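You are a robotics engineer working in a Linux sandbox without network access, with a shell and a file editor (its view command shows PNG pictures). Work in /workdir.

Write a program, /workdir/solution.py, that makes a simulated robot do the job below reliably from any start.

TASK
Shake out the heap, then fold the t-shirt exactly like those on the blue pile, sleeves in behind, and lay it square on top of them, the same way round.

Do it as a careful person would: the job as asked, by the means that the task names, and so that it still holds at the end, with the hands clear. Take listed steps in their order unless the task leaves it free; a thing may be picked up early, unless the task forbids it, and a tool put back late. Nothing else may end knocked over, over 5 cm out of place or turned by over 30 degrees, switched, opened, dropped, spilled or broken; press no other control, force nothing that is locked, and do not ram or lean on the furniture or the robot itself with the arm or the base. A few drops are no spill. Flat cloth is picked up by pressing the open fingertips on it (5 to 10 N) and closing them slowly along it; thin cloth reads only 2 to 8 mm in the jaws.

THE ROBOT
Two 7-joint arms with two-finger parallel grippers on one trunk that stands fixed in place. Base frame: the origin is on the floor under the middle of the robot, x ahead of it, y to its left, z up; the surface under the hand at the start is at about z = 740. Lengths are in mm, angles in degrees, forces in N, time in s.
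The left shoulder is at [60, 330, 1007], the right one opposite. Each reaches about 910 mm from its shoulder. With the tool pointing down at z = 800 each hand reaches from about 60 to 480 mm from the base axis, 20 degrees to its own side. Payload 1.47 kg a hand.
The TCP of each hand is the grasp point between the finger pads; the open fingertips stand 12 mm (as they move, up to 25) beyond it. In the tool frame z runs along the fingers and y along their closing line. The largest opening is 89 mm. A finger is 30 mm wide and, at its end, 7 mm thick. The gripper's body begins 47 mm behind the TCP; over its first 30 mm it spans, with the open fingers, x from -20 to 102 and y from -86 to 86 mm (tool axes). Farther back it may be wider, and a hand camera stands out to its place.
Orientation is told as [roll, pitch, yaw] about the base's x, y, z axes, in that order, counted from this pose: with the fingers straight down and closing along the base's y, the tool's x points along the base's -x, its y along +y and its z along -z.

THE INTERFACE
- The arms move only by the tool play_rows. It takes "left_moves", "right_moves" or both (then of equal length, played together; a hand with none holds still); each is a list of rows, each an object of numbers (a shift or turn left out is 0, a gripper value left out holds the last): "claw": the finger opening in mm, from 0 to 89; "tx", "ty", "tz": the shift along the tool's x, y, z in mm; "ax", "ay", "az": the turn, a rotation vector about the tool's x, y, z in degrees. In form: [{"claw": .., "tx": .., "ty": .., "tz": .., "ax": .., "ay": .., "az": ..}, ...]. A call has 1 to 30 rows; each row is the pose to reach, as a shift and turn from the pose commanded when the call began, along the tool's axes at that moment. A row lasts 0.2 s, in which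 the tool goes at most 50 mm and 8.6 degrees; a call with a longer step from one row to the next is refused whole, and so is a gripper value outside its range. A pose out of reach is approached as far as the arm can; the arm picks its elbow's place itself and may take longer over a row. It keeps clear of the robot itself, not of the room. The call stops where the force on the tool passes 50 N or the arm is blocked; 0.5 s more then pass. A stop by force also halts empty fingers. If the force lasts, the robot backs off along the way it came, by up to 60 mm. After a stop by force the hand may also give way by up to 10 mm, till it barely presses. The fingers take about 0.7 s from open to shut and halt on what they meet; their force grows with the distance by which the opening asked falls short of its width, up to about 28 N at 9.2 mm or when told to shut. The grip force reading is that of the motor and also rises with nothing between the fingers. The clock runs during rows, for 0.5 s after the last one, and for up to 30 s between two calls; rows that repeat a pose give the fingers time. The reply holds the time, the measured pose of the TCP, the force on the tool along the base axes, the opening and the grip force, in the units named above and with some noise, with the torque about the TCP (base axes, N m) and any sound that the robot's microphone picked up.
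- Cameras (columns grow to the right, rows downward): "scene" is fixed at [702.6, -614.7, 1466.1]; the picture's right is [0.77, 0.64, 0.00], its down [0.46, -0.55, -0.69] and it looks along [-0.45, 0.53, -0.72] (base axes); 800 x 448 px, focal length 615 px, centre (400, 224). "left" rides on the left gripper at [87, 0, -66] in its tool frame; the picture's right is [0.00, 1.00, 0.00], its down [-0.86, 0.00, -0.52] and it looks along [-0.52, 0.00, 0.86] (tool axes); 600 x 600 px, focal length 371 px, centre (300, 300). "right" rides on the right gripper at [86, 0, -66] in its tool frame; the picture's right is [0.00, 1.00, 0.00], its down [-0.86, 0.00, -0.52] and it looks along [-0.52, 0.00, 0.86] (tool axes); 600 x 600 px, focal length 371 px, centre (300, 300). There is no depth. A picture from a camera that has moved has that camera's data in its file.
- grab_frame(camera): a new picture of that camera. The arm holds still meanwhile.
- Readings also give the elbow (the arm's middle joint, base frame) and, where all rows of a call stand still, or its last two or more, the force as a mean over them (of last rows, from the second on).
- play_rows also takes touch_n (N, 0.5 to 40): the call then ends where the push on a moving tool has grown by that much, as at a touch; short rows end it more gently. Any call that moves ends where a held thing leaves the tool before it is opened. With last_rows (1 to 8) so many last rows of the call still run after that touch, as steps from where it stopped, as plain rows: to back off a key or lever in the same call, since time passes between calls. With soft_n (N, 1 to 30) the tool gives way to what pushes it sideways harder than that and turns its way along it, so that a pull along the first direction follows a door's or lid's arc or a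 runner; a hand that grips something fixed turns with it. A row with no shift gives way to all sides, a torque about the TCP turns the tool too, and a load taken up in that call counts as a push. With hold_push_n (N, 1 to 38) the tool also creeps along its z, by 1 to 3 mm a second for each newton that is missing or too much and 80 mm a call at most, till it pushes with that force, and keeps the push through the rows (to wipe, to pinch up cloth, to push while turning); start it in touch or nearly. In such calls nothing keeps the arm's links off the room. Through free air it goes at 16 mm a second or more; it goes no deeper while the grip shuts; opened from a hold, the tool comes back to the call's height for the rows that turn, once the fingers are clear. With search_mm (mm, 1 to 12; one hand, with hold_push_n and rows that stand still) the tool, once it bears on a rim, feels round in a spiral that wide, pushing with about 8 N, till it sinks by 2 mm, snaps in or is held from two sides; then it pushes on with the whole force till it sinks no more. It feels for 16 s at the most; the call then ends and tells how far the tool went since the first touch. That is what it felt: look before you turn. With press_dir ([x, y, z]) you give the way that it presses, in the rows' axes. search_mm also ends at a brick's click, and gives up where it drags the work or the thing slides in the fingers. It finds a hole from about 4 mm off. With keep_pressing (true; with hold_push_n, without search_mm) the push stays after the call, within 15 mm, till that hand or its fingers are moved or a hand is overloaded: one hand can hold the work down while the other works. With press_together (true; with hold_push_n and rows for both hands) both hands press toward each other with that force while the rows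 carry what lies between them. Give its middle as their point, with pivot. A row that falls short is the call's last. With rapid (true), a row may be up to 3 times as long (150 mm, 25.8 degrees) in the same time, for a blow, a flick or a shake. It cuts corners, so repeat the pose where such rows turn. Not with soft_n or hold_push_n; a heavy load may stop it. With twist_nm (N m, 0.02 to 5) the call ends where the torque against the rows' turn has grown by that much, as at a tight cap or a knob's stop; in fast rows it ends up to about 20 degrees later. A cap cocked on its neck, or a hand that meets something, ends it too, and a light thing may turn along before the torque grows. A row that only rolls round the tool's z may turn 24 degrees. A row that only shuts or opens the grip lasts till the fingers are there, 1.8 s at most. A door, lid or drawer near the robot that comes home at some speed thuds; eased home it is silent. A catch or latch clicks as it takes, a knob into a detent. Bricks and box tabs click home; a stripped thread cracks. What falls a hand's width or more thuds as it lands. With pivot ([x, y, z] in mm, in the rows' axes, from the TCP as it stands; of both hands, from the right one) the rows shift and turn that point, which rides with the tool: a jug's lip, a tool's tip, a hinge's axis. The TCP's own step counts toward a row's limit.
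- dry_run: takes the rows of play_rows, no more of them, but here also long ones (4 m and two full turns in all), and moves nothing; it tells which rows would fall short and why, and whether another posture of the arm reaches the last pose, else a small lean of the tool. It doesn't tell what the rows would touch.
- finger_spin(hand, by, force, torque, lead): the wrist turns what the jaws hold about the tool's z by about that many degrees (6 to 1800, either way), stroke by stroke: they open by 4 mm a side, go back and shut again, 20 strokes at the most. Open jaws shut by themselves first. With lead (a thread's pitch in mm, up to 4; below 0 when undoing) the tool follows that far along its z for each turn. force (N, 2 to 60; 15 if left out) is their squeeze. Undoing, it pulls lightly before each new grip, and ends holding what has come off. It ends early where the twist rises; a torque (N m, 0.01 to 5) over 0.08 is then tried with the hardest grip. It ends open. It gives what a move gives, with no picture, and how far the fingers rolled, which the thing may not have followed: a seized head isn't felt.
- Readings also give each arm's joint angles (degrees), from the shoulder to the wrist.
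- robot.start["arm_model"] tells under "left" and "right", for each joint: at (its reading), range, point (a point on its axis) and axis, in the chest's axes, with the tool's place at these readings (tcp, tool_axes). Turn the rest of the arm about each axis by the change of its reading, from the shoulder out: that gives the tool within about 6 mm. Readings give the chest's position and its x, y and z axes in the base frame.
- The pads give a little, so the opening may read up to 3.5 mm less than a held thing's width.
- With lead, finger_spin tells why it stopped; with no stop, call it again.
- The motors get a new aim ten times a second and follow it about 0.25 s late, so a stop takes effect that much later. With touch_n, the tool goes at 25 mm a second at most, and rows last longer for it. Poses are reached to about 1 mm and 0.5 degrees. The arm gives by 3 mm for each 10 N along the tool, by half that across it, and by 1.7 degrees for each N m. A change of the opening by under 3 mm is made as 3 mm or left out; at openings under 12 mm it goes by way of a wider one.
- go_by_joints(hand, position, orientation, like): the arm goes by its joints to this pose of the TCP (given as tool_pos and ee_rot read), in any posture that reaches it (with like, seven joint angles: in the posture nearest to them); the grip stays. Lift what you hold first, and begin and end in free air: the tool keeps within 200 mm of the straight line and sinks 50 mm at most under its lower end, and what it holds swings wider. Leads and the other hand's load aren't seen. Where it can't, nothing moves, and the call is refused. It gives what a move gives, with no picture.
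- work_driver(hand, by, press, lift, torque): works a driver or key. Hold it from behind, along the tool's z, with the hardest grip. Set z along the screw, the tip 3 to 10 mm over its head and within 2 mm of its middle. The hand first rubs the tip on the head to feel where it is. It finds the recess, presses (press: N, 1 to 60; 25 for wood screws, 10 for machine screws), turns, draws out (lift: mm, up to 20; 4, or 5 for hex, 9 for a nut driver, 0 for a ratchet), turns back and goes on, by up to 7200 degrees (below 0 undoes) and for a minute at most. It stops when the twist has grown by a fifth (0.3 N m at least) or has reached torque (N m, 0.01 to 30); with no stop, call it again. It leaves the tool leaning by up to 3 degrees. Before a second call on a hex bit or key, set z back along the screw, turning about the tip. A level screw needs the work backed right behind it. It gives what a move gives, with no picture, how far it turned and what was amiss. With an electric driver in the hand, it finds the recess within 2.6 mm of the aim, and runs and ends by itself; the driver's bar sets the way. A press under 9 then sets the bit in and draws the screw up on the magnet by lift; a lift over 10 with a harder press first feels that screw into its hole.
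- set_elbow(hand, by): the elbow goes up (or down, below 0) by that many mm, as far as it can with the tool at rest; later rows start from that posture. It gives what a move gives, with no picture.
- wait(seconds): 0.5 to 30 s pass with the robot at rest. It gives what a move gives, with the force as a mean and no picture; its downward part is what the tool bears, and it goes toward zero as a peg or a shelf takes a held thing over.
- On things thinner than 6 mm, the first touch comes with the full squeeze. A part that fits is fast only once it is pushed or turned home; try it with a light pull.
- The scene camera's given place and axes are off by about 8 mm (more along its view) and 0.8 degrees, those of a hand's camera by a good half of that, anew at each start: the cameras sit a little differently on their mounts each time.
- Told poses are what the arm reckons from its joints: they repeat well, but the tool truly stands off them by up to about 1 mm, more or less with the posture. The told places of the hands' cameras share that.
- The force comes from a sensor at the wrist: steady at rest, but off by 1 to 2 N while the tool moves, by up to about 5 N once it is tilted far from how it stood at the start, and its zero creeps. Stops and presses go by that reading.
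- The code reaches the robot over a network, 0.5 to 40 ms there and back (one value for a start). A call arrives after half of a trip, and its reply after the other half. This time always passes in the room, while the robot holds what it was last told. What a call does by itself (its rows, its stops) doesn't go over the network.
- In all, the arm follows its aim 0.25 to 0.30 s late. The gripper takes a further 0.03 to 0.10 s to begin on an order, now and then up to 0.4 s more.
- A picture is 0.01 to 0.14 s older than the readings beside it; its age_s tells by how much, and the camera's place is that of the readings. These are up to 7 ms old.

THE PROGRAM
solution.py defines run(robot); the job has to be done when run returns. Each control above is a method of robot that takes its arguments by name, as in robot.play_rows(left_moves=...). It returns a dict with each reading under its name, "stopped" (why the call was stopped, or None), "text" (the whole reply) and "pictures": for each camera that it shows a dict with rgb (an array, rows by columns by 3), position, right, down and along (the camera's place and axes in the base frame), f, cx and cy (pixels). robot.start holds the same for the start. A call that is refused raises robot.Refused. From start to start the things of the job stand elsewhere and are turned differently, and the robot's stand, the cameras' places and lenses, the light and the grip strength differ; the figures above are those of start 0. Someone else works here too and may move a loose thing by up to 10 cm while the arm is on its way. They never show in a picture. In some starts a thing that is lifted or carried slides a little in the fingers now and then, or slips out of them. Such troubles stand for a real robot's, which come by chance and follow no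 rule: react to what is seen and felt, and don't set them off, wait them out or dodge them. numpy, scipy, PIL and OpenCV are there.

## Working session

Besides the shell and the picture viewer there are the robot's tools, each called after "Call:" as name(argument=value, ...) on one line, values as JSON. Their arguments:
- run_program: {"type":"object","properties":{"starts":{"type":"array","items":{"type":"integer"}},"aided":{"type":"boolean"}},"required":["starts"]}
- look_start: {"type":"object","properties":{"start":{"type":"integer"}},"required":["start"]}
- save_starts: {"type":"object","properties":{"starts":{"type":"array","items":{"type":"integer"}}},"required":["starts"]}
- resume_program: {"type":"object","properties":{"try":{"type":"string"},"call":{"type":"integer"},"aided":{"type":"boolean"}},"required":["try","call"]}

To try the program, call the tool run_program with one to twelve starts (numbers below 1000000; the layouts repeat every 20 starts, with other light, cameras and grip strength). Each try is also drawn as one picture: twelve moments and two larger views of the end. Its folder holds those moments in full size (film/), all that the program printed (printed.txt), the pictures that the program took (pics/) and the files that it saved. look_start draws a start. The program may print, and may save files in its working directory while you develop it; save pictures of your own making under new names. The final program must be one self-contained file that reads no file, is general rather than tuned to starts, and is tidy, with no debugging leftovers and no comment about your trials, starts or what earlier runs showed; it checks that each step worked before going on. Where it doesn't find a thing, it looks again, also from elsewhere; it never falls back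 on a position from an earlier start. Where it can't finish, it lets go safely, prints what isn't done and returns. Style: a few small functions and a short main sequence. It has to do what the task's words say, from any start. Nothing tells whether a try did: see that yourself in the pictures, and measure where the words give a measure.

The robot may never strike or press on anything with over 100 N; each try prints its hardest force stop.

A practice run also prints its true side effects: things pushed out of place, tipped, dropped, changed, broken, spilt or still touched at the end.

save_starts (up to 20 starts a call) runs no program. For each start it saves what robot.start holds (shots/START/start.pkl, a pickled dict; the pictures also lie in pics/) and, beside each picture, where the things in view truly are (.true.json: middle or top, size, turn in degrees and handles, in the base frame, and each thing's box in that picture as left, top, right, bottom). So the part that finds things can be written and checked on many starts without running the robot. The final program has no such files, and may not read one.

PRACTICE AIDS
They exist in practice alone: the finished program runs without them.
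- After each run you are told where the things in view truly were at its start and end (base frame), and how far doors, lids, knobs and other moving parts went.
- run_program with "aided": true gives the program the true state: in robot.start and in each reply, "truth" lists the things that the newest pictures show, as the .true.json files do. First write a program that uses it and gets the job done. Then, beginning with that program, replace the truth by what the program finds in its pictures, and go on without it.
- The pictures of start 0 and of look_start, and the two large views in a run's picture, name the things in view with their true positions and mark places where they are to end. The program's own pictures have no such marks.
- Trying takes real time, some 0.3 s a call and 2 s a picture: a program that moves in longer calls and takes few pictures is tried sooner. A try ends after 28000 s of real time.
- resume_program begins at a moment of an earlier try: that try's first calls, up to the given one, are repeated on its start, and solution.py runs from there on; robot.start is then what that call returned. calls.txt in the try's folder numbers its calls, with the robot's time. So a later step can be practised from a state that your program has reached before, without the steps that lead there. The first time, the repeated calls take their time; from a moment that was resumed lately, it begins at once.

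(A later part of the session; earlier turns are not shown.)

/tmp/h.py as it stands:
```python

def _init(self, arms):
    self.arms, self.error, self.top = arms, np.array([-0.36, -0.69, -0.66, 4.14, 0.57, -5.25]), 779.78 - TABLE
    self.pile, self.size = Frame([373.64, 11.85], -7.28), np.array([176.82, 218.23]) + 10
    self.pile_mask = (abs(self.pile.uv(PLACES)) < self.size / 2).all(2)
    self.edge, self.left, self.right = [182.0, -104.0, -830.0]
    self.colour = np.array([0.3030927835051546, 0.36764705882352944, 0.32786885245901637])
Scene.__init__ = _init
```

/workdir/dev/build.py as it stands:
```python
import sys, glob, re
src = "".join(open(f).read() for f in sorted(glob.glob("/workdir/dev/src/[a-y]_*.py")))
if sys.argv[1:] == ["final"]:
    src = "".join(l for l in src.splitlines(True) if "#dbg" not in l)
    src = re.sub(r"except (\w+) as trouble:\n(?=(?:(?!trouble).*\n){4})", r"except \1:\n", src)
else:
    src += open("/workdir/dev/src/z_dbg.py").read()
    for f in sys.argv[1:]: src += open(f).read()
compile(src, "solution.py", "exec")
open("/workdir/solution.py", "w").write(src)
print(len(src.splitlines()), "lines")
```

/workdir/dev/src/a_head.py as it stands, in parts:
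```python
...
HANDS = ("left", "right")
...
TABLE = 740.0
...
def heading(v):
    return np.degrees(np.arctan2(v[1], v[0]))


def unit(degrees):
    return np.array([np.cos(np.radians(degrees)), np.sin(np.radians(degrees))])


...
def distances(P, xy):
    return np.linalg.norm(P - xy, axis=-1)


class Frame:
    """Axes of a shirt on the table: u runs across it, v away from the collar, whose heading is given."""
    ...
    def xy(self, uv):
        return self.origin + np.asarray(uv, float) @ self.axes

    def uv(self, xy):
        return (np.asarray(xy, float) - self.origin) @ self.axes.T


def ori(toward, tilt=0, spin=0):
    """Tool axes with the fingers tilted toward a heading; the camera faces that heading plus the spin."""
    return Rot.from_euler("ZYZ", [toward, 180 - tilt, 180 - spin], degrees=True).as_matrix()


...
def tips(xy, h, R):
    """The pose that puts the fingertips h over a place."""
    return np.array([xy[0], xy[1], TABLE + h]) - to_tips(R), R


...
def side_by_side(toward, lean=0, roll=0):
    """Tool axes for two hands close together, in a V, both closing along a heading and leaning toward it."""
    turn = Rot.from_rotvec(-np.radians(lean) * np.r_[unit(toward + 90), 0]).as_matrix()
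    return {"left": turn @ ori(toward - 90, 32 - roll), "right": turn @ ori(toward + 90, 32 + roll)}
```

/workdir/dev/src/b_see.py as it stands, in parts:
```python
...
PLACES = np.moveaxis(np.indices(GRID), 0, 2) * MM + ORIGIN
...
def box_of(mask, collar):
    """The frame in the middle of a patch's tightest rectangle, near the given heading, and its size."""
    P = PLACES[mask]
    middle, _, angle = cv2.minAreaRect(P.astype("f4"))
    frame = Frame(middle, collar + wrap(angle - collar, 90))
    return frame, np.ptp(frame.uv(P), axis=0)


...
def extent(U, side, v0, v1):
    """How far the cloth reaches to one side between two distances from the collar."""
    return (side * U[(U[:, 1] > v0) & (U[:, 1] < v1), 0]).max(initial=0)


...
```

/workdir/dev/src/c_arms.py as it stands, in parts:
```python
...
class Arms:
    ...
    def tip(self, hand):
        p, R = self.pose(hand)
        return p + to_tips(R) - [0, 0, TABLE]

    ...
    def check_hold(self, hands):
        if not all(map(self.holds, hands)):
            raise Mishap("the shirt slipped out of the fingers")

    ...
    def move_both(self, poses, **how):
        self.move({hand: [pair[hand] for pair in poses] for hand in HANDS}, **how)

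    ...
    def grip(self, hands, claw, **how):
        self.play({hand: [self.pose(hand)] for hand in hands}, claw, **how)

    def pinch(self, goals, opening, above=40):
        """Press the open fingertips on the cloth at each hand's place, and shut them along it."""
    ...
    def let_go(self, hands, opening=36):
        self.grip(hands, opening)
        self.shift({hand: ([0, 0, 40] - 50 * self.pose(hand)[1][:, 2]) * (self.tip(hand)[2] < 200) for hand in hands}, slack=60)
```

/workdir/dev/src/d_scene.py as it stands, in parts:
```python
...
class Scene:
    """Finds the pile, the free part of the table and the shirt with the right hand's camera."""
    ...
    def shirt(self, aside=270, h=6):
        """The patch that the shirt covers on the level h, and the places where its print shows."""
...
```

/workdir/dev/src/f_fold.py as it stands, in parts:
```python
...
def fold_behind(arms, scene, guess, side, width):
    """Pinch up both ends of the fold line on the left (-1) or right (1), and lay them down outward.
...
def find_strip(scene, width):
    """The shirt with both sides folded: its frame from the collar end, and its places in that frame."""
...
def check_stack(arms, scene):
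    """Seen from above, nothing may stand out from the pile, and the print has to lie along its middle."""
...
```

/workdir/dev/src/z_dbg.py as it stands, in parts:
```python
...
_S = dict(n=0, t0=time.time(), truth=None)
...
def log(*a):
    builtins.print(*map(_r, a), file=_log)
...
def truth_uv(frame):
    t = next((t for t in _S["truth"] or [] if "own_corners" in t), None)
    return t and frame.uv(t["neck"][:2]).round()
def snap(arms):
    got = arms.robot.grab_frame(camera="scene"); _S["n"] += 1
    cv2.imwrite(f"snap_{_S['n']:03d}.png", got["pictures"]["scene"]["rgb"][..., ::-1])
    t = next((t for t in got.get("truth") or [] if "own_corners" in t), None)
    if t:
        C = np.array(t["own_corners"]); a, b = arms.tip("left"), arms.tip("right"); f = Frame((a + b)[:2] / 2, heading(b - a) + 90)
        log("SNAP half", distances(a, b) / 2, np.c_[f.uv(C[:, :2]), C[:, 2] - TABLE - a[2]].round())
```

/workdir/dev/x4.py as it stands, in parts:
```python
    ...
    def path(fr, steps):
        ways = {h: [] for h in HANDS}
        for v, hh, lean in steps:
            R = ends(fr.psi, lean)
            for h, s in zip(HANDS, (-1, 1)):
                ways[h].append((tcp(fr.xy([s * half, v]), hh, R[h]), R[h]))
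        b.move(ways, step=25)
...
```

View /tmp/m.png

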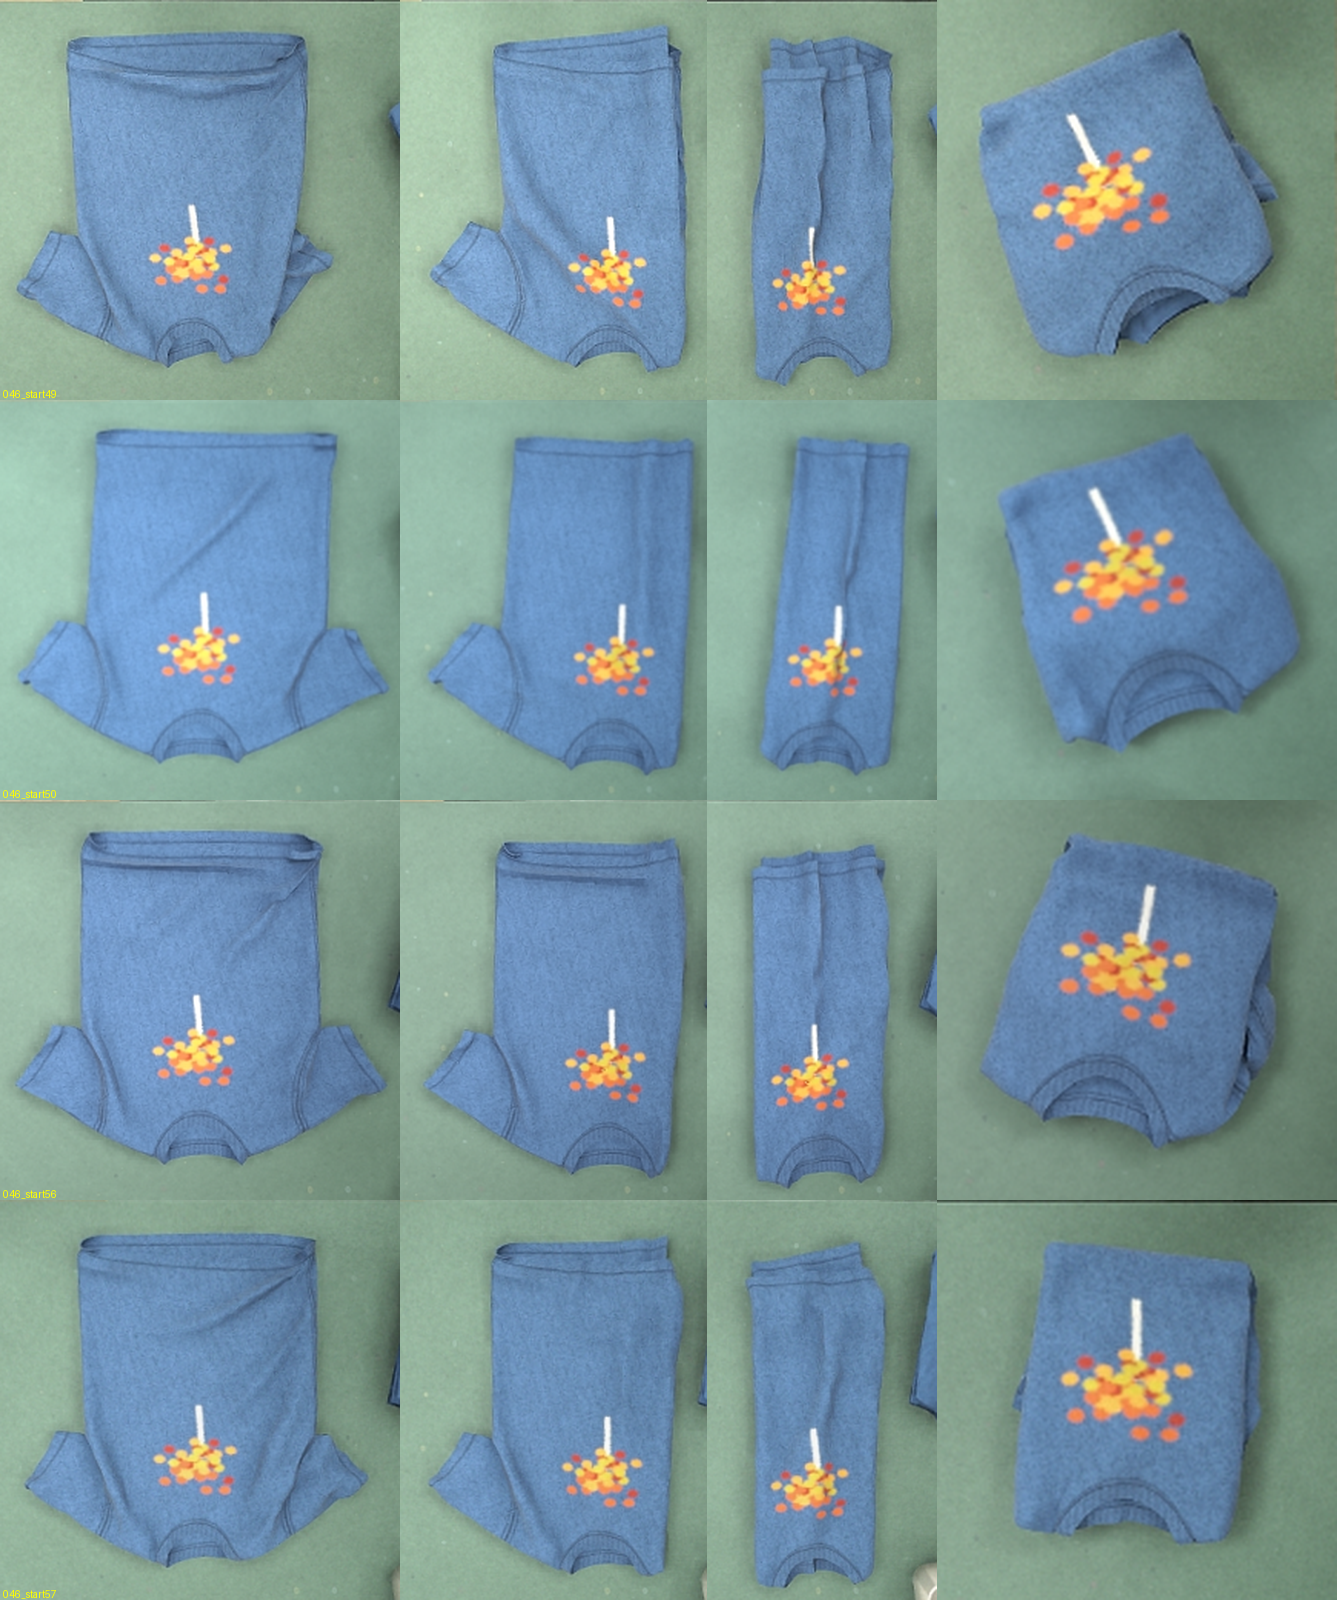

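```bash
cd /workdir; cat > /tmp/x.py <<'E'
import os
RUN = int(os.path.basename(os.getcwd())[:3])
V = dict(open=32, H=(150, 115), loss=12, slope=1, lines=((18, 12), (14, 4)), dv=8, Hh=170, pull=40, inset=22, wide=54, spread=8, v=55, inset2=22, wide2=54, spread2=6, lean2=0, hs=26)
def own(frame):
    t = next((t for t in _S["truth"] or [] if "own_corners" in t), None)
    return t and dict(own=frame.uv(np.array(t["own_corners"])[:, :2]).round(), corners=frame.uv(np.array(t["corners"])[:, :2]).round(), top=t["top_z"] - TABLE)
def fold_half(arms, scene, size):
    frame, U = find_strip(scene, size[0])
    fold = size[1] + V["dv"]
    across = {hand: side * (extent(U, side, fold - 20, fold + 20) - V["inset"]) for hand, side in zip(HANDS, (-1, 1))}
    tools = side_by_side(frame.collar)
    arms.pinch({hand: (frame.xy([u, fold]), tools[hand]) for hand, u in across.items()}, V["wide"])
    def at(dv, h, spread=V["spread"]):
        return {hand: tips(frame.xy([u + np.sign(u) * spread, fold + dv]), h, tools[hand]) for hand, u in across.items()}
    H = V["Hh"]
    arms.move_both([at(-15, 50, 0), at(-50, 100), at(-130, H)], step=20)
    snap(arms)
    arms.move_both([at(-75, H - 5), at(H - 100, 24), at(H - 100 + V["pull"], 22)], step=20)
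    arms.check_hold(HANDS)
    arms.grip(HANDS, 20)
    arms.move_both([at(H - 88 + V["pull"], 26)])
    arms.let_go(HANDS, 20)

def carry(arms, scene, size):
    mask, marks = scene.shirt(130, 14)
    frame, found = box_of(mask, 0)
    frame = Frame(frame.xy([0, -found[1] / 2]), frame.collar); U = frame.uv(PLACES[mask])
    log("box", frame.origin, frame.collar, found, frame.uv(marks).mean(0), [(round(extent(U, -1, v, v + 20)), round(extent(U, 1, v, v + 20))) for v in range(40, 220, 40)], "neck", truth_uv(frame), own(frame))
    if V.get("stop"): return
    v = V["v"]
    across = {hand: side * (extent(U, side, v - 10, v + 25) - V["inset2"]) for hand, side in zip(HANDS, (-1, 1))}
    pile, top, hang = scene.pile, scene.top, found[1] - v
    roll = np.clip((pile.origin[1] - 30) / 7, -5, 15)
    tools = side_by_side(frame.collar, 0, roll)
    arms.pinch({hand: (frame.xy([u, v]), tools[hand]) for hand, u in across.items()}, V["wide2"], 55)
    def lifting(dv, h, spread=V["spread2"]):
        return {hand: tips(frame.xy([u + np.sign(u) * spread, v + dv]), h, tools[hand]) for hand, u in across.items()}
    def laying(v, h, lean=0):
        tools = side_by_side(pile.collar, lean, roll)
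        return {hand: tips(pile.xy([u + np.sign(u) * V["spread2"], v]), top + h, tools[hand]) for hand, u in across.items()}
    stop = v - found[1] / 2
    first = stop + hang - 15
    arms.move_both([lifting(10, 60, 0), lifting(40, 120), lifting(110, top + hang + 40), laying(first, hang + 40)], step=22)
    snap(arms)
    arms.check_hold(HANDS)
    arms.move_both([laying(first, hang), laying(stop + 25, V["hs"] + 10), laying(stop, V["hs"])], step=20)
    snap(arms)
    arms.grip(HANDS, 30)
    arms.let_go(HANDS, 30)
    arms.move_both([laying(0, 170)], slack=100)

def _run(robot):
    arms = Arms(robot); scene = Scene(arms); size = scene.size
    frame = Frame([643, -336], 0) if STAGE < 2 else Frame([641, -235], 0)
    for side in (-1, 1)[STAGE - 1:]:
        frame = fold_behind(arms, scene, frame, side, size[0])
    if STAGE < 4: fold_half(arms, scene, size)
    carry(arms, scene, size)
    if not V.get('stop'): check_stack(arms, scene)
E
cat > /tmp/s.py <<'E'
STAGE=3
V.update({47: dict(), 48: dict(Hh=195, pull=20, stop=1)}[RUN]); log(V)
E
python3 dev/build.py /tmp/h.py /tmp/x.py /tmp/s.py
cat > dev/show2.py <<'E'
"""usage: show2.py run_start... -> /tmp/m.png: plan views and scene snaps in their order, one row a try"""
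import sys,re,glob
from PIL import Image, ImageDraw
rows=[]; H=330
for d in sys.argv[1:]:
    L=open(f'/workdir/runs/{d}/log.txt').read().splitlines(); tiles=[]; last=None; pile=(374,12)
    for l in L:
        m=re.match(r'#(\d+) look',l)
        if m: last=int(m[1])
        n=[float(x) for x in re.findall(r"-?\d+\.?\d*",l)]
        def plan(yc,x0,w,h):
            return last,Image.open(f'/workdir/runs/{d}/raw_{last:03d}.png').crop((int((yc-w/2+950)/2),int((x0-150)/2),int((yc+w/2+950)/2),int((x0+h-150)/2))).resize((int(w*H/h),H),Image.LANCZOS)
        if l.startswith('box'): tiles.append(plan(n[1],190,260,520) if n[4]>330 else plan(n[1],n[0]-280,300,340))
        if l.startswith('pile?'): pile=n
        if l.startswith('CHECK'): tiles.append(plan(pile[1],pile[0]-170,300,340))
    for f in glob.glob(f'/workdir/runs/{d}/snap_*.png'): tiles.append((int(f[-7:-4]),Image.open(f).crop((230,60,680,448)).resize((450*H//388,H),Image.LANCZOS)))
    tiles=[t for _,t in sorted(tiles,key=lambda t:t[0])]
    M=Image.new('RGB',(sum(t.width for t in tiles) or 1,H)); x=0
    for t in tiles: M.paste(t,(x,0)); x+=t.width
    ImageDraw.Draw(M).text((3,H-12),d,fill=(255,255,0)); rows.append(M)
W=max(r.width for r in rows); M=Image.new('RGB',(W,H*len(rows)))
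for k,r in enumerate(rows): M.paste(r,(0,H*k))
M.save('/tmp/m.png')
E
```

```text
797 lines
```

Call:
resume_program(try="036_start37", call=132, aided=true)

```text
start 37: the program ran to its end; ended at 374 s after 40 calls; force stops 0; side effects: none; picture: runs/047_start37/film.png
truly, at the start (base frame, mm): blue painting t-shirt middle [518.0, -241.0, 772.0], its own corners (two of the hem, then the upper outer ends) [[439.0, -245.0, 741.0], [511.0, -236.0, 741.0], [567.0, -339.0, 741.0], [463.0, -164.0, 741.0]], the middle of its top edge [602.0, -263.0, 745.0], 20% lying open; folded painting t-shirt middle [372.0, 12.0, 771.0], turned -97.0 degrees; folded painting t-shirt middle [382.0, 9.0, 750.0], turned -99.0 degrees; washing basket middle [796.0, 51.0, 782.0], turned 98.0 degrees
truly, at the end (base frame, mm): blue painting t-shirt middle [358.0, -3.0, 795.0], its own corners (two of the hem, then the upper outer ends) [[339.0, -65.0, 783.0], [432.0, -76.0, 793.0], [389.0, 5.0, 785.0], [372.0, 146.0, 751.0]], the middle of its top edge [417.0, -44.0, 783.0], 31% lying open; folded painting t-shirt middle [373.0, 12.0, 771.0], turned -97.0 degrees; folded painting t-shirt middle [382.0, 9.0, 750.0], turned -99.0 degrees
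EXC
```

Call:
resume_program(try="036_start37", call=132, aided=true)

```text
start 37: the program ran to its end; ended at 326 s after 21 calls; force stops 0; side effects: none; picture: runs/048_start37/film.png
truly, at the start (base frame, mm): blue painting t-shirt middle [518.0, -241.0, 772.0], its own corners (two of the hem, then the upper outer ends) [[439.0, -245.0, 741.0], [511.0, -236.0, 741.0], [567.0, -339.0, 741.0], [463.0, -164.0, 741.0]], the middle of its top edge [602.0, -263.0, 745.0], 20% lying open; folded painting t-shirt middle [372.0, 12.0, 771.0], turned -97.0 degrees; folded painting t-shirt middle [382.0, 9.0, 750.0], turned -99.0 degrees; washing basket middle [796.0, 51.0, 782.0], turned 98.0 degrees
truly, at the end (base frame, mm): blue painting t-shirt middle [374.0, -245.0, 754.0], its own corners (two of the hem, then the upper outer ends) [[433.0, -165.0, 746.0], [440.0, -338.0, 743.0], [416.0, -250.0, 752.0], [417.0, -208.0, 750.0]], the middle of its top edge [492.0, -264.0, 742.0], 34% lying open; folded painting t-shirt middle [372.0, 12.0, 771.0], turned -97.0 degrees; folded painting t-shirt middle [382.0, 9.0, 750.0], turned -99.0 degrees
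```

```bash
cd /workdir; python3 dev/show2.py 047_start37 048_start37; for r in 047 048; do grep -v "^#" runs/${r}_start37/log.txt | cut -c1-420; done
```

```text
{'open': 32, 'H': [150, 115], 'loss': 12, 'slope': 1, 'lines': [[18, 12], [14, 4]], 'dv': 8, 'Hh': 170, 'pull': 40, 'inset': 22, 'wide': 54, 'spread': 8, 'v': 55, 'inset2': 22, 'wide2': 54, 'spread2': 6, 'lean2': 0, 'hs': 26}
box [651.17, -236.88] 1.64 [192.04, 439.76] [5.72, 137.78] [[95, 92], [94, 92], [94, 92], [96, 91], [95, 95], [95, 95], [95, 96]] neck [10.0, 11.0]
SNAP half 79.3 [[-71.0, 11.0, -164.0], [75.0, 54.0, -169.0], [2.0, -2.0, -140.0], [-39.0, 16.0, -136.0]]
UNTWIST left [-114.4, 42.7, 149.2, 126.6, -24.5, 82.6, 26.4]
UNTWISTED left [-33.4, -44.5, 32.7, 126.2, 26.2, 84.1, -22.6]
box [514.0, -244.0] 0.0 [232.0, 242.0] [14.95, 140.11] [[92, 116], [116, 114], [112, 110], [106, 104], [98, 100]] neck [21.0, 15.0] {'own': [[-78.0, 78.0], [75.0, 59.0], [-3.0, 88.0], [-43.0, 97.0]], 'corners': [[95.0, 232.0], [117.0, 27.0], [-86.0, 18.0], [-100.0, 232.0]], 'top': 35.0}
SNAP half 98.2 [[78.0, -79.0, -223.0], [81.0, 0.0, -4.0], [3.0, -10.0, -49.0], [-124.0, -21.0, -122.0]]
SNAP half 98.84 [[79.0, 90.0, -22.0], [83.0, 1.0, -5.0], [3.0, 47.0, -20.0], [-135.0, 84.0, -53.0]]
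UNTWIST left [-151.3, 59.2, 144.9, 128.5, -35.8, 94.7, 30.1]
UNTWISTED left [8.8, -49.1, -28.5, 129.9, -24.0, 85.8, 17.1]
CHECK 39.24 [-132.65, -105.14] [122.12, 108.01] 628 [22.57, -4.47] [186.82, 228.23]
RESULT {'corners': [[-88.0, 93.0], [121.0, 94.0], [121.0, -106.0], [-104.0, -64.0]], 'neck': [50.0, -50.0], 'own': [[81.0, 24.0], [80.0, -69.0], [5.0, -17.0], [-133.0, 17.0]], 'top': 830.0, 'est': [[0.0, -1.0], 0]}
Traceback (most recent call last):
  File "solution.py", line 714, in run
    _run(robot)
    ~~~~^^^^^^^
  File "solution.py", line 795, in _run
    if not V.get('stop'): check_stack(arms, scene)
                          ~~~~~~~~~~~^^^^^^^^^^^^^
  File "solution.py", line 647, in check_stack
    raise Mishap("the shirt does not lie square on the pile")
<run_path>.Mishap: the shirt does not lie square on the pile

{'open': 32, 'H': [150, 115], 'loss': 12, 'slope': 1, 'lines': [[18, 12], [14, 4]], 'dv': 8, 'Hh': 195, 'pull': 20, 'inset': 22, 'wide': 54, 'spread': 8, 'v': 55, 'inset2': 22, 'wide2': 54, 'spread2': 6, 'lean2': 0, 'hs': 26, 'stop': 1}
box [649.68, -232.94] 2.18 [192.19, 439.2] [7.81, 136.79] [[91, 95], [91, 93], [92, 93], [94, 93], [94, 96], [96, 94], [95, 96]] neck [14.0, 10.0]
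SNAP half 79.69 [[-75.0, 3.0, -163.0], [91.0, 11.0, -186.0], [8.0, 3.0, -143.0], [-37.0, 13.0, -142.0]]
UNTWIST left [-114.0, 42.7, 149.3, 126.4, -24.7, 83.0, 26.5]
UNTWISTED left [-33.4, -44.7, 32.7, 126.3, 26.1, 83.9, -22.8]
box [506.0, -247.0] 0.0 [226.0, 240.0] [12.6, 137.94] [[113, 113], [111, 113], [107, 105], [105, 101], [101, 97]] neck [17.0, 14.0] {'own': [[-82.0, 73.0], [91.0, 66.0], [3.0, 90.0], [-39.0, 89.0]], 'corners': [[-101.0, 226.0], [95.0, 232.0], [113.0, 26.0], [-115.0, 31.0]], 'top': 40.0}
```

View /tmp/m.png

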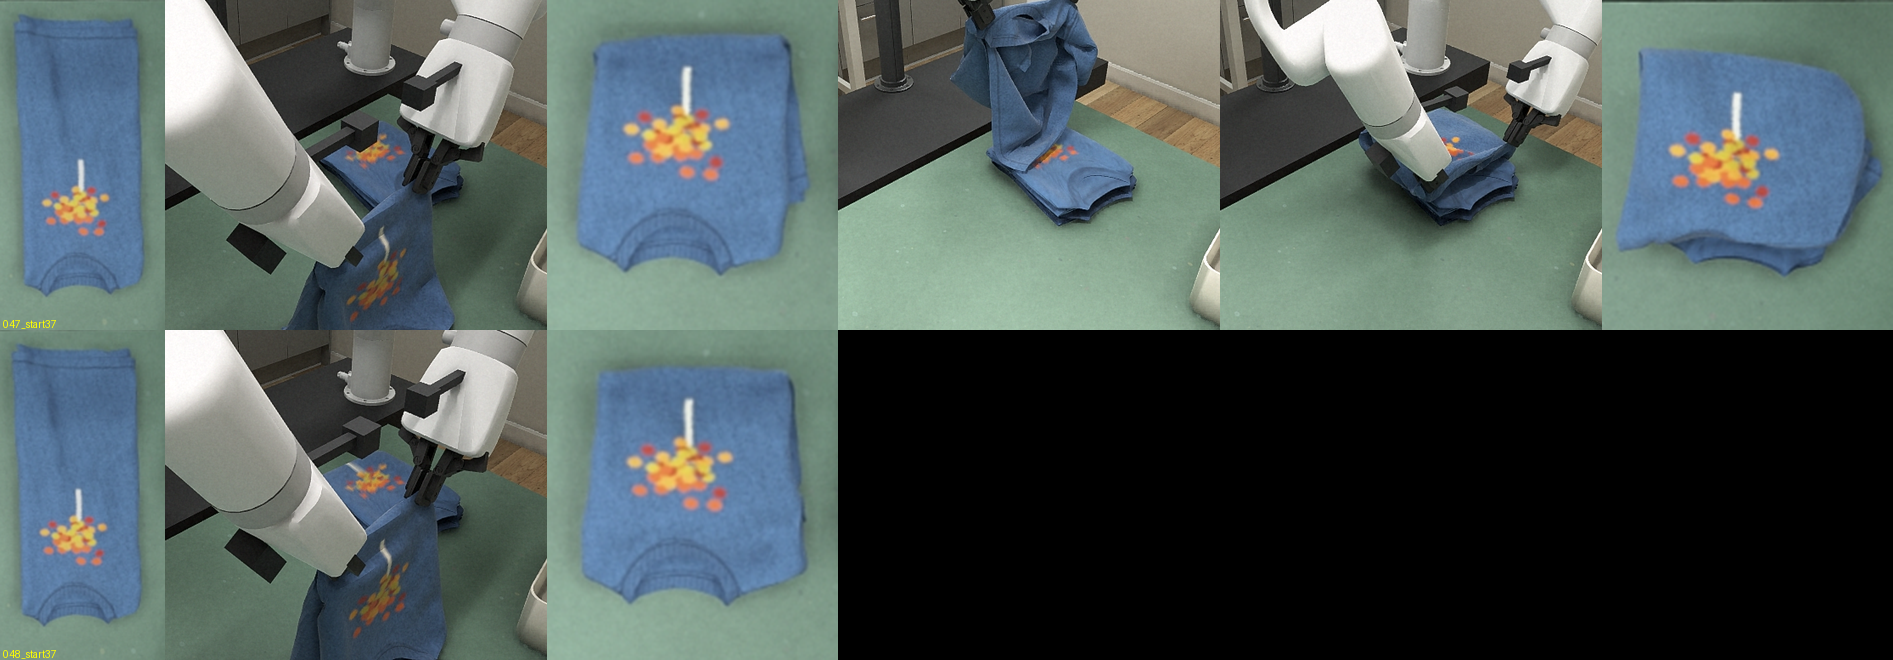

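```bash
cd /workdir; grep -H RESULT runs/03[012]_start*/log.txt | sed 's/runs.//; s/.log.txt:RESULT//; s/\.0//g' | cut -c1-230; grep -H SNAP runs/046_start*/log.txt | sed 's/\.0//g'; python3 dev/stages.py 032 s,p,e 32 34 35 37 38 39 42 46
```

```text
030_start3 {'corners': [[-94, 103], [75, 107], [86, -89], [-88, -99]], 'neck': [17, -81], 'own': [[-64, -100], [47, -104], [12, 19], [-50, 18]], 'top': 819, 'est': [[-5, 2], -1]}
031_start21 {'corners': [[77, 110], [105, -61], [-97, -80], [-104, 88]], 'neck': [15, -85], 'own': [[-46, -74], [79, -72], [12, -3], [-91, -15]], 'top': 823, 'est': [[-3, -0], -2]}
031_start23 {'corners': [[-94, 85], [79, 79], [99, -110], [-86, -120]], 'neck': [-7, -118], 'own': [[-76, -92], [82, -88], [19, -54], [-91, -51]], 'top': 820, 'est': [[-2, -6], -2]}
031_start25 {'corners': [[-80, 83], [68, 94], [93, -99], [-69, -129]], 'neck': [6, -117], 'own': [[-58, -98], [69, -65], [49, -17], [-33, -38]], 'top': 821, 'est': [[-5, -0], -1]}
031_start28 {'corners': [[-98, 87], [81, 97], [93, -95], [-71, -117]], 'neck': [-3, -106], 'own': [[-37, -70], [70, -73], [6, -15], [-1, -54]], 'top': 825, 'est': [[-1, -1], -1]}
031_start30 {'corners': [[-96, 108], [71, 110], [70, -78], [-93, -89]], 'neck': [-18, -82], 'own': [[-53, -79], [34, -73], [4, 35], [-38, 18]], 'top': 826, 'est': [[-7, 3], -2]}
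031_start31 {'corners': [[-102, 85], [86, 101], [96, -87], [-69, -104]], 'neck': [1, -103], 'own': [[-46, -84], [59, -80], [40, 10], [-43, -20]], 'top': 822, 'est': [[-5, -1], -2]}
032_start32 {'corners': [[81, 117], [69, -94], [-95, -106], [-96, 103]], 'neck': [-9, -108], 'own': [[-44, -71], [52, -33], [7, -7], [-32, 2]], 'top': 823, 'est': [[-4, 1], -1]}
032_start35 {'corners': [[-104, 109], [93, 117], [121, -99], [-67, -119]], 'neck': [63, -113], 'own': [[-69, -28], [94, -47], [43, -18], [-51, -54]], 'top': 814, 'est': [[-2, -4], -2]}
032_start38 {'corners': [[-87, 109], [77, 120], [93, -99], [-116, -50]], 'neck': [61, -95], 'own': [[-105, -48], [37, -34], [24, -12], [-18, -36]], 'top': 827, 'est': [[-3, 3], -1]}
032_start39 {'corners': [[85, 104], [112, -95], [-88, -117], [-94, 104]], 'neck': [49, -112], 'own': [[-67, -34], [66, -58], [62, -11], [6, -63]], 'top': 819, 'est': [[-2, -2], -1]}
032_start42 {'corners': [[-89, 108], [87, 111], [73, -117], [-86, -110]], 'neck': [32, -120], 'own': [[-100, -34], [101, -31], [-10, -57], [-21, -77]], 'top': 821, 'est': [[-5, -0], -2]}
032_start46 {'corners': [[-99, 99], [91, 113], [108, -95], [-90, -113]], 'neck': [19, -113], 'own': [[-70, -52], [80, -49], [51, -20], [-57, -18]], 'top': 818, 'est': [[-3, 1], 0]}
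runs/046_start49/log.txt:SNAP half 75.65 [[-90, 38, -157], [66, 2, -166], [20, 19, -176], [-38, 23, -131]]
runs/046_start50/log.txt:SNAP half 656 [[-66, 11, -179], [48, 13, -176], [10, 15, -175], [-18, 12, -169]]
runs/046_start56/log.txt:SNAP half 73.33 [[-107, 22, -164], [54, 24, -176], [38, 12, -173], [-11, 11, -156]]
runs/046_start57/log.txt:SNAP half 66.55 [[-89, -0, -159], [39, 29, -160], [40, 21, -147], [-6, 19, -133]]
```

View /tmp/m.png

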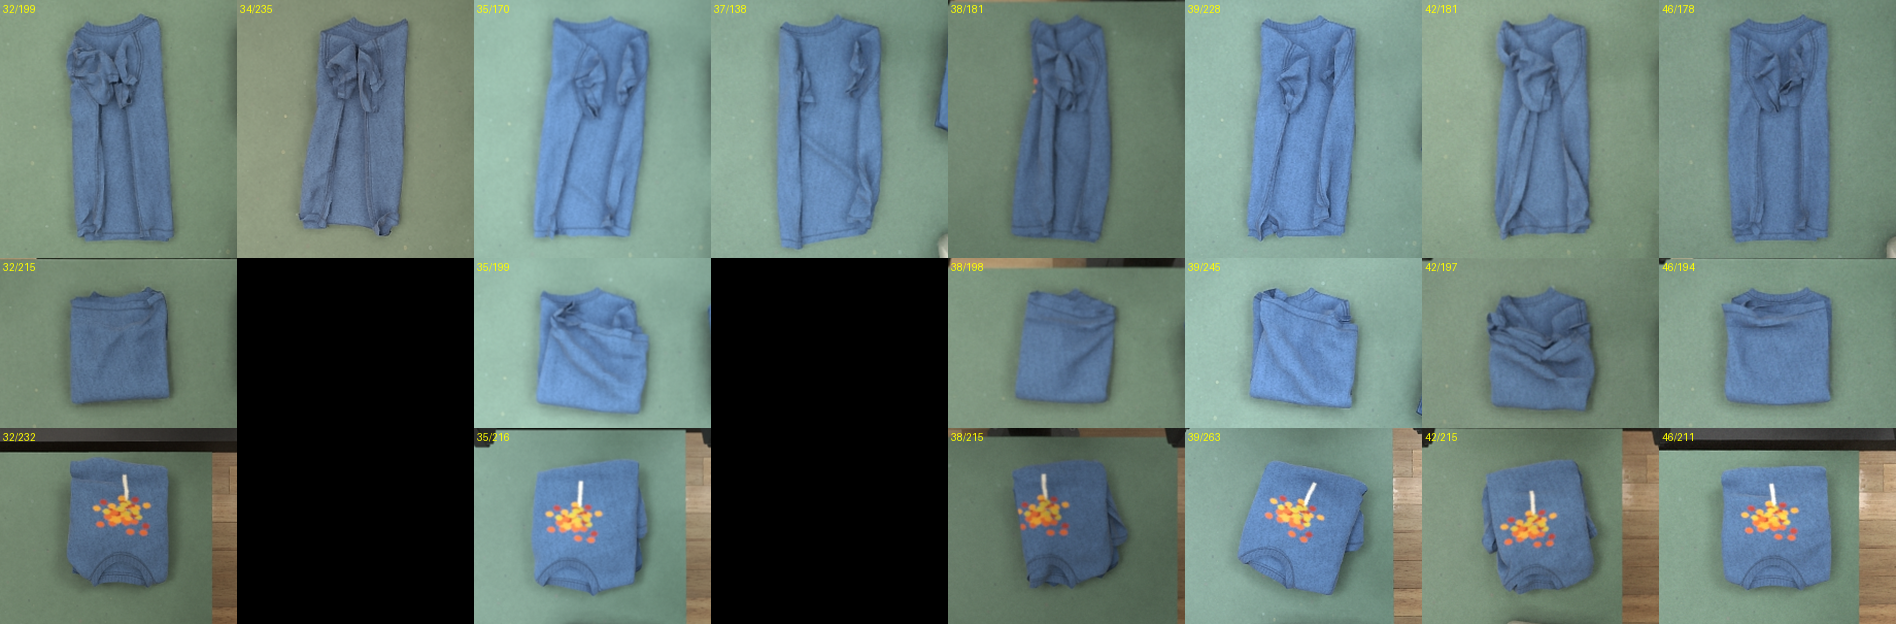

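```bash
cd /workdir; cat > /tmp/x.py <<'E'
import os
RUN = int(os.path.basename(os.getcwd())[:3])
V = dict(open=32, H=(150, 115), loss=12, slope=1, lines=((18, 12), (14, 4)), dv=8, inset=22, wide=54, spread=8, hs=24, stop_at=16, cup=15, probe=(), cupspread=0)
def snap(arms):
    got = arms.robot.grab_frame(camera="scene"); _S["n"] += 1
    cv2.imwrite(f"snap_{_S['n']:03d}.png", got["pictures"]["scene"]["rgb"][..., ::-1])
    t = next((t for t in got.get("truth") or [] if "own_corners" in t), None)
    C = np.array(t["own_corners"]); a, b = arms.tip("left"), arms.tip("right"); f = Frame((a + b)[:2] / 2, heading(b - a) + 90)
    log("SNAP half", distances(a, b) / 2, np.c_[f.uv(C[:, :2]), C[:, 2] - TABLE - a[2]].round(), f.uv(np.array(t["corners"])[:, :2]).round(), arms.last["left_wrist_force"])
def vee(toward, lean, roll, cup):
    turn = Rot.from_rotvec(-np.radians(lean) * np.r_[unit(toward + 90), 0]).as_matrix()
    return {"left": turn @ ori(toward - 90, 32 + cup - roll), "right": turn @ ori(toward + 90, 32 + cup + roll)}
def stack(arms, scene, size):
    frame, U = find_strip(scene, size[0])
    fold = size[1] + V["dv"]
    across = {hand: side * (extent(U, side, fold - 20, fold + 20) - V["inset"]) for hand, side in zip(HANDS, (-1, 1))}
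    pile, top, hang, stop = scene.pile, scene.top, fold - 15, size[1] / 2 - V["stop_at"]
    roll = np.clip((pile.origin[1] - 30) / 7, -5, 15)
    tools = side_by_side(frame.collar, 0, roll)
    arms.pinch({hand: (frame.xy([u, fold]), tools[hand]) for hand, u in across.items()}, V["wide"])
    def at(frame, v, h, cup=0, lean=0, spread=V["spread"]):
        tools = vee(frame.collar, lean, roll, cup)
        return {hand: tips(frame.xy([u + np.sign(u) * (spread + V["cupspread"] * cup), v]), h, tools[hand]) for hand, u in across.items()}
    first = stop - 14 - hang
    c = V["cup"]
    arms.move_both([at(frame, fold - 5, 50, 0, 0, 0), at(frame, fold - 15, 100, c), at(frame, fold - 40, top + hang + 40, c), at(pile, first, top + hang + 40, c)], step=22)
    snap(arms)
    for k in V["probe"]:
        arms.move_both([at(pile, first, top + hang + 40, k)]); snap(arms)
    arms.move_both([at(pile, first, top + hang + 5, c), at(pile, stop - 90, top + 89, c, 5), at(pile, stop - 30, top + 29, 0, 8), at(pile, stop, top + 24, 0, 8)], step=20)
    arms.check_hold(HANDS)
    arms.grip(HANDS, 20)
    arms.move_both([at(pile, stop + 12, top + 28, 0, 8)])
    arms.let_go(HANDS, 20)
    arms.move_both([at(pile, 0, top + 170)], slack=100)

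def _run(robot):
    arms = Arms(robot); scene = Scene(arms); size = scene.size
    frame = Frame([643, -336], 0) if STAGE < 2 else Frame([641, -235], 0)
    for side in (-1, 1)[STAGE - 1:]:
        frame = fold_behind(arms, scene, frame, side, size[0])
    stack(arms, scene, size)
    if not V.get('stop'): check_stack(arms, scene)
E
cat > /tmp/s.py <<'E'
STAGE=3
V.update({49: dict(cup=15, probe=(0, 25, 15))}[RUN]); log(V)
E
python3 dev/build.py /tmp/h.py /tmp/x.py /tmp/s.py
```

```text
781 lines
```

Call:
resume_program(try="036_start37", call=132, aided=true)

```text
start 37: the program ran to its end; ended at 340 s after 28 calls; force stops 0; side effects: none; picture: runs/049_start37/film.png
truly, at the start (base frame, mm): blue painting t-shirt middle [518.0, -241.0, 772.0], its own corners (two of the hem, then the upper outer ends) [[439.0, -245.0, 741.0], [511.0, -236.0, 741.0], [567.0, -339.0, 741.0], [463.0, -164.0, 741.0]], the middle of its top edge [602.0, -263.0, 745.0], 20% lying open; folded painting t-shirt middle [372.0, 12.0, 771.0], turned -97.0 degrees; folded painting t-shirt middle [382.0, 9.0, 750.0], turned -99.0 degrees; washing basket middle [796.0, 51.0, 782.0], turned 98.0 degrees
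truly, at the end (base frame, mm): blue painting t-shirt middle [355.0, 11.0, 795.0], its own corners (two of the hem, then the upper outer ends) [[411.0, 70.0, 787.0], [404.0, -73.0, 786.0], [391.0, -12.0, 791.0], [411.0, 60.0, 788.0]], the middle of its top edge [470.0, -27.0, 783.0], 33% lying open; folded painting t-shirt middle [372.0, 12.0, 771.0], turned -97.0 degrees; folded painting t-shirt middle [382.0, 9.0, 750.0], turned -99.0 degrees
EXC
```

```bash
cd /workdir; sed -i 's/crop((230,60,680,448)).resize((450\*H\/\/388,H)/crop((330,0,730,360)).resize((400*H\/\/360,H)/' dev/show2.py; python3 dev/show2.py 049_start37; for r in 049; do grep -v "^#" runs/${r}_start37/log.txt | sed 's/\.0\b//g' | cut -c1-320; done
```

```text
{'open': 32, 'H': [150, 115], 'loss': 12, 'slope': 1, 'lines': [[18, 12], [14, 4]], 'dv': 8, 'inset': 22, 'wide': 54, 'spread': 8, 'hs': 24, 'stop_at': 16, 'cup': 15, 'probe': [0, 25, 15], 'cupspread': 0}
box [649.68, -232.94] 2.18 [192.19, 439.2] [7.81, 136.79] [[91, 95], [91, 93], [92, 93], [94, 93], [94, 96], [96, 94], [95, 96]] neck [14, 10]
SNAP half 79.38 [[-56, 21, -161], [80, 10, -182], [12, 9, -136], [-42, 14, -146]] [[93, 33], [109, -39], [-78, -57], [-102, 35]] [-0.8, -1.8, 0.5]
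SNAP half 80.95 [[-78, 18, -163], [98, 13, -184], [23, 7, -144], [-61, 12, -149]] [[102, 39], [118, -38], [-86, -46], [-110, 46]] [-0.4, -0.9, 0]
SNAP half 78.88 [[-55, 25, -160], [61, 11, -179], [18, 18, -130], [-43, 17, -142]] [[66, 37], [105, -33], [-70, -53], [-92, 31]] [-1, -2.4, 0.3]
SNAP half 80.61 [[-64, 18, -163], [82, 10, -182], [21, 10, -138], [-50, 12, -146]] [[86, 37], [110, -31], [-80, -51], [-102, 34]] [-1, -2, -0.4]
CHECK 27.88 [-103.44, -110.42] [121.29, 124.98] 598 [18.94, 19.76] [186.82, 228.23]
RESULT {'corners': [[95, 117], [113, -86], [-90, -95], [-102, 107]], 'neck': [27, -102], 'own': [[-62, -32], [80, -42], [22, -22], [-52, -33]], 'top': 821, 'est': [[-0, -2], 0]}
Traceback (most recent call last):
  File "solution.py", line 714, in run
    _run(robot)
    ~~~~^^^^^^^
  File "solution.py", line 779, in _run
    if not V.get('stop'): check_stack(arms, scene)
                          ~~~~~~~~~~~^^^^^^^^^^^^^
  File "solution.py", line 647, in check_stack
    raise Mishap("the shirt does not lie square on the pile")
<run_path>.Mishap: the shirt does not lie square on the pile
```

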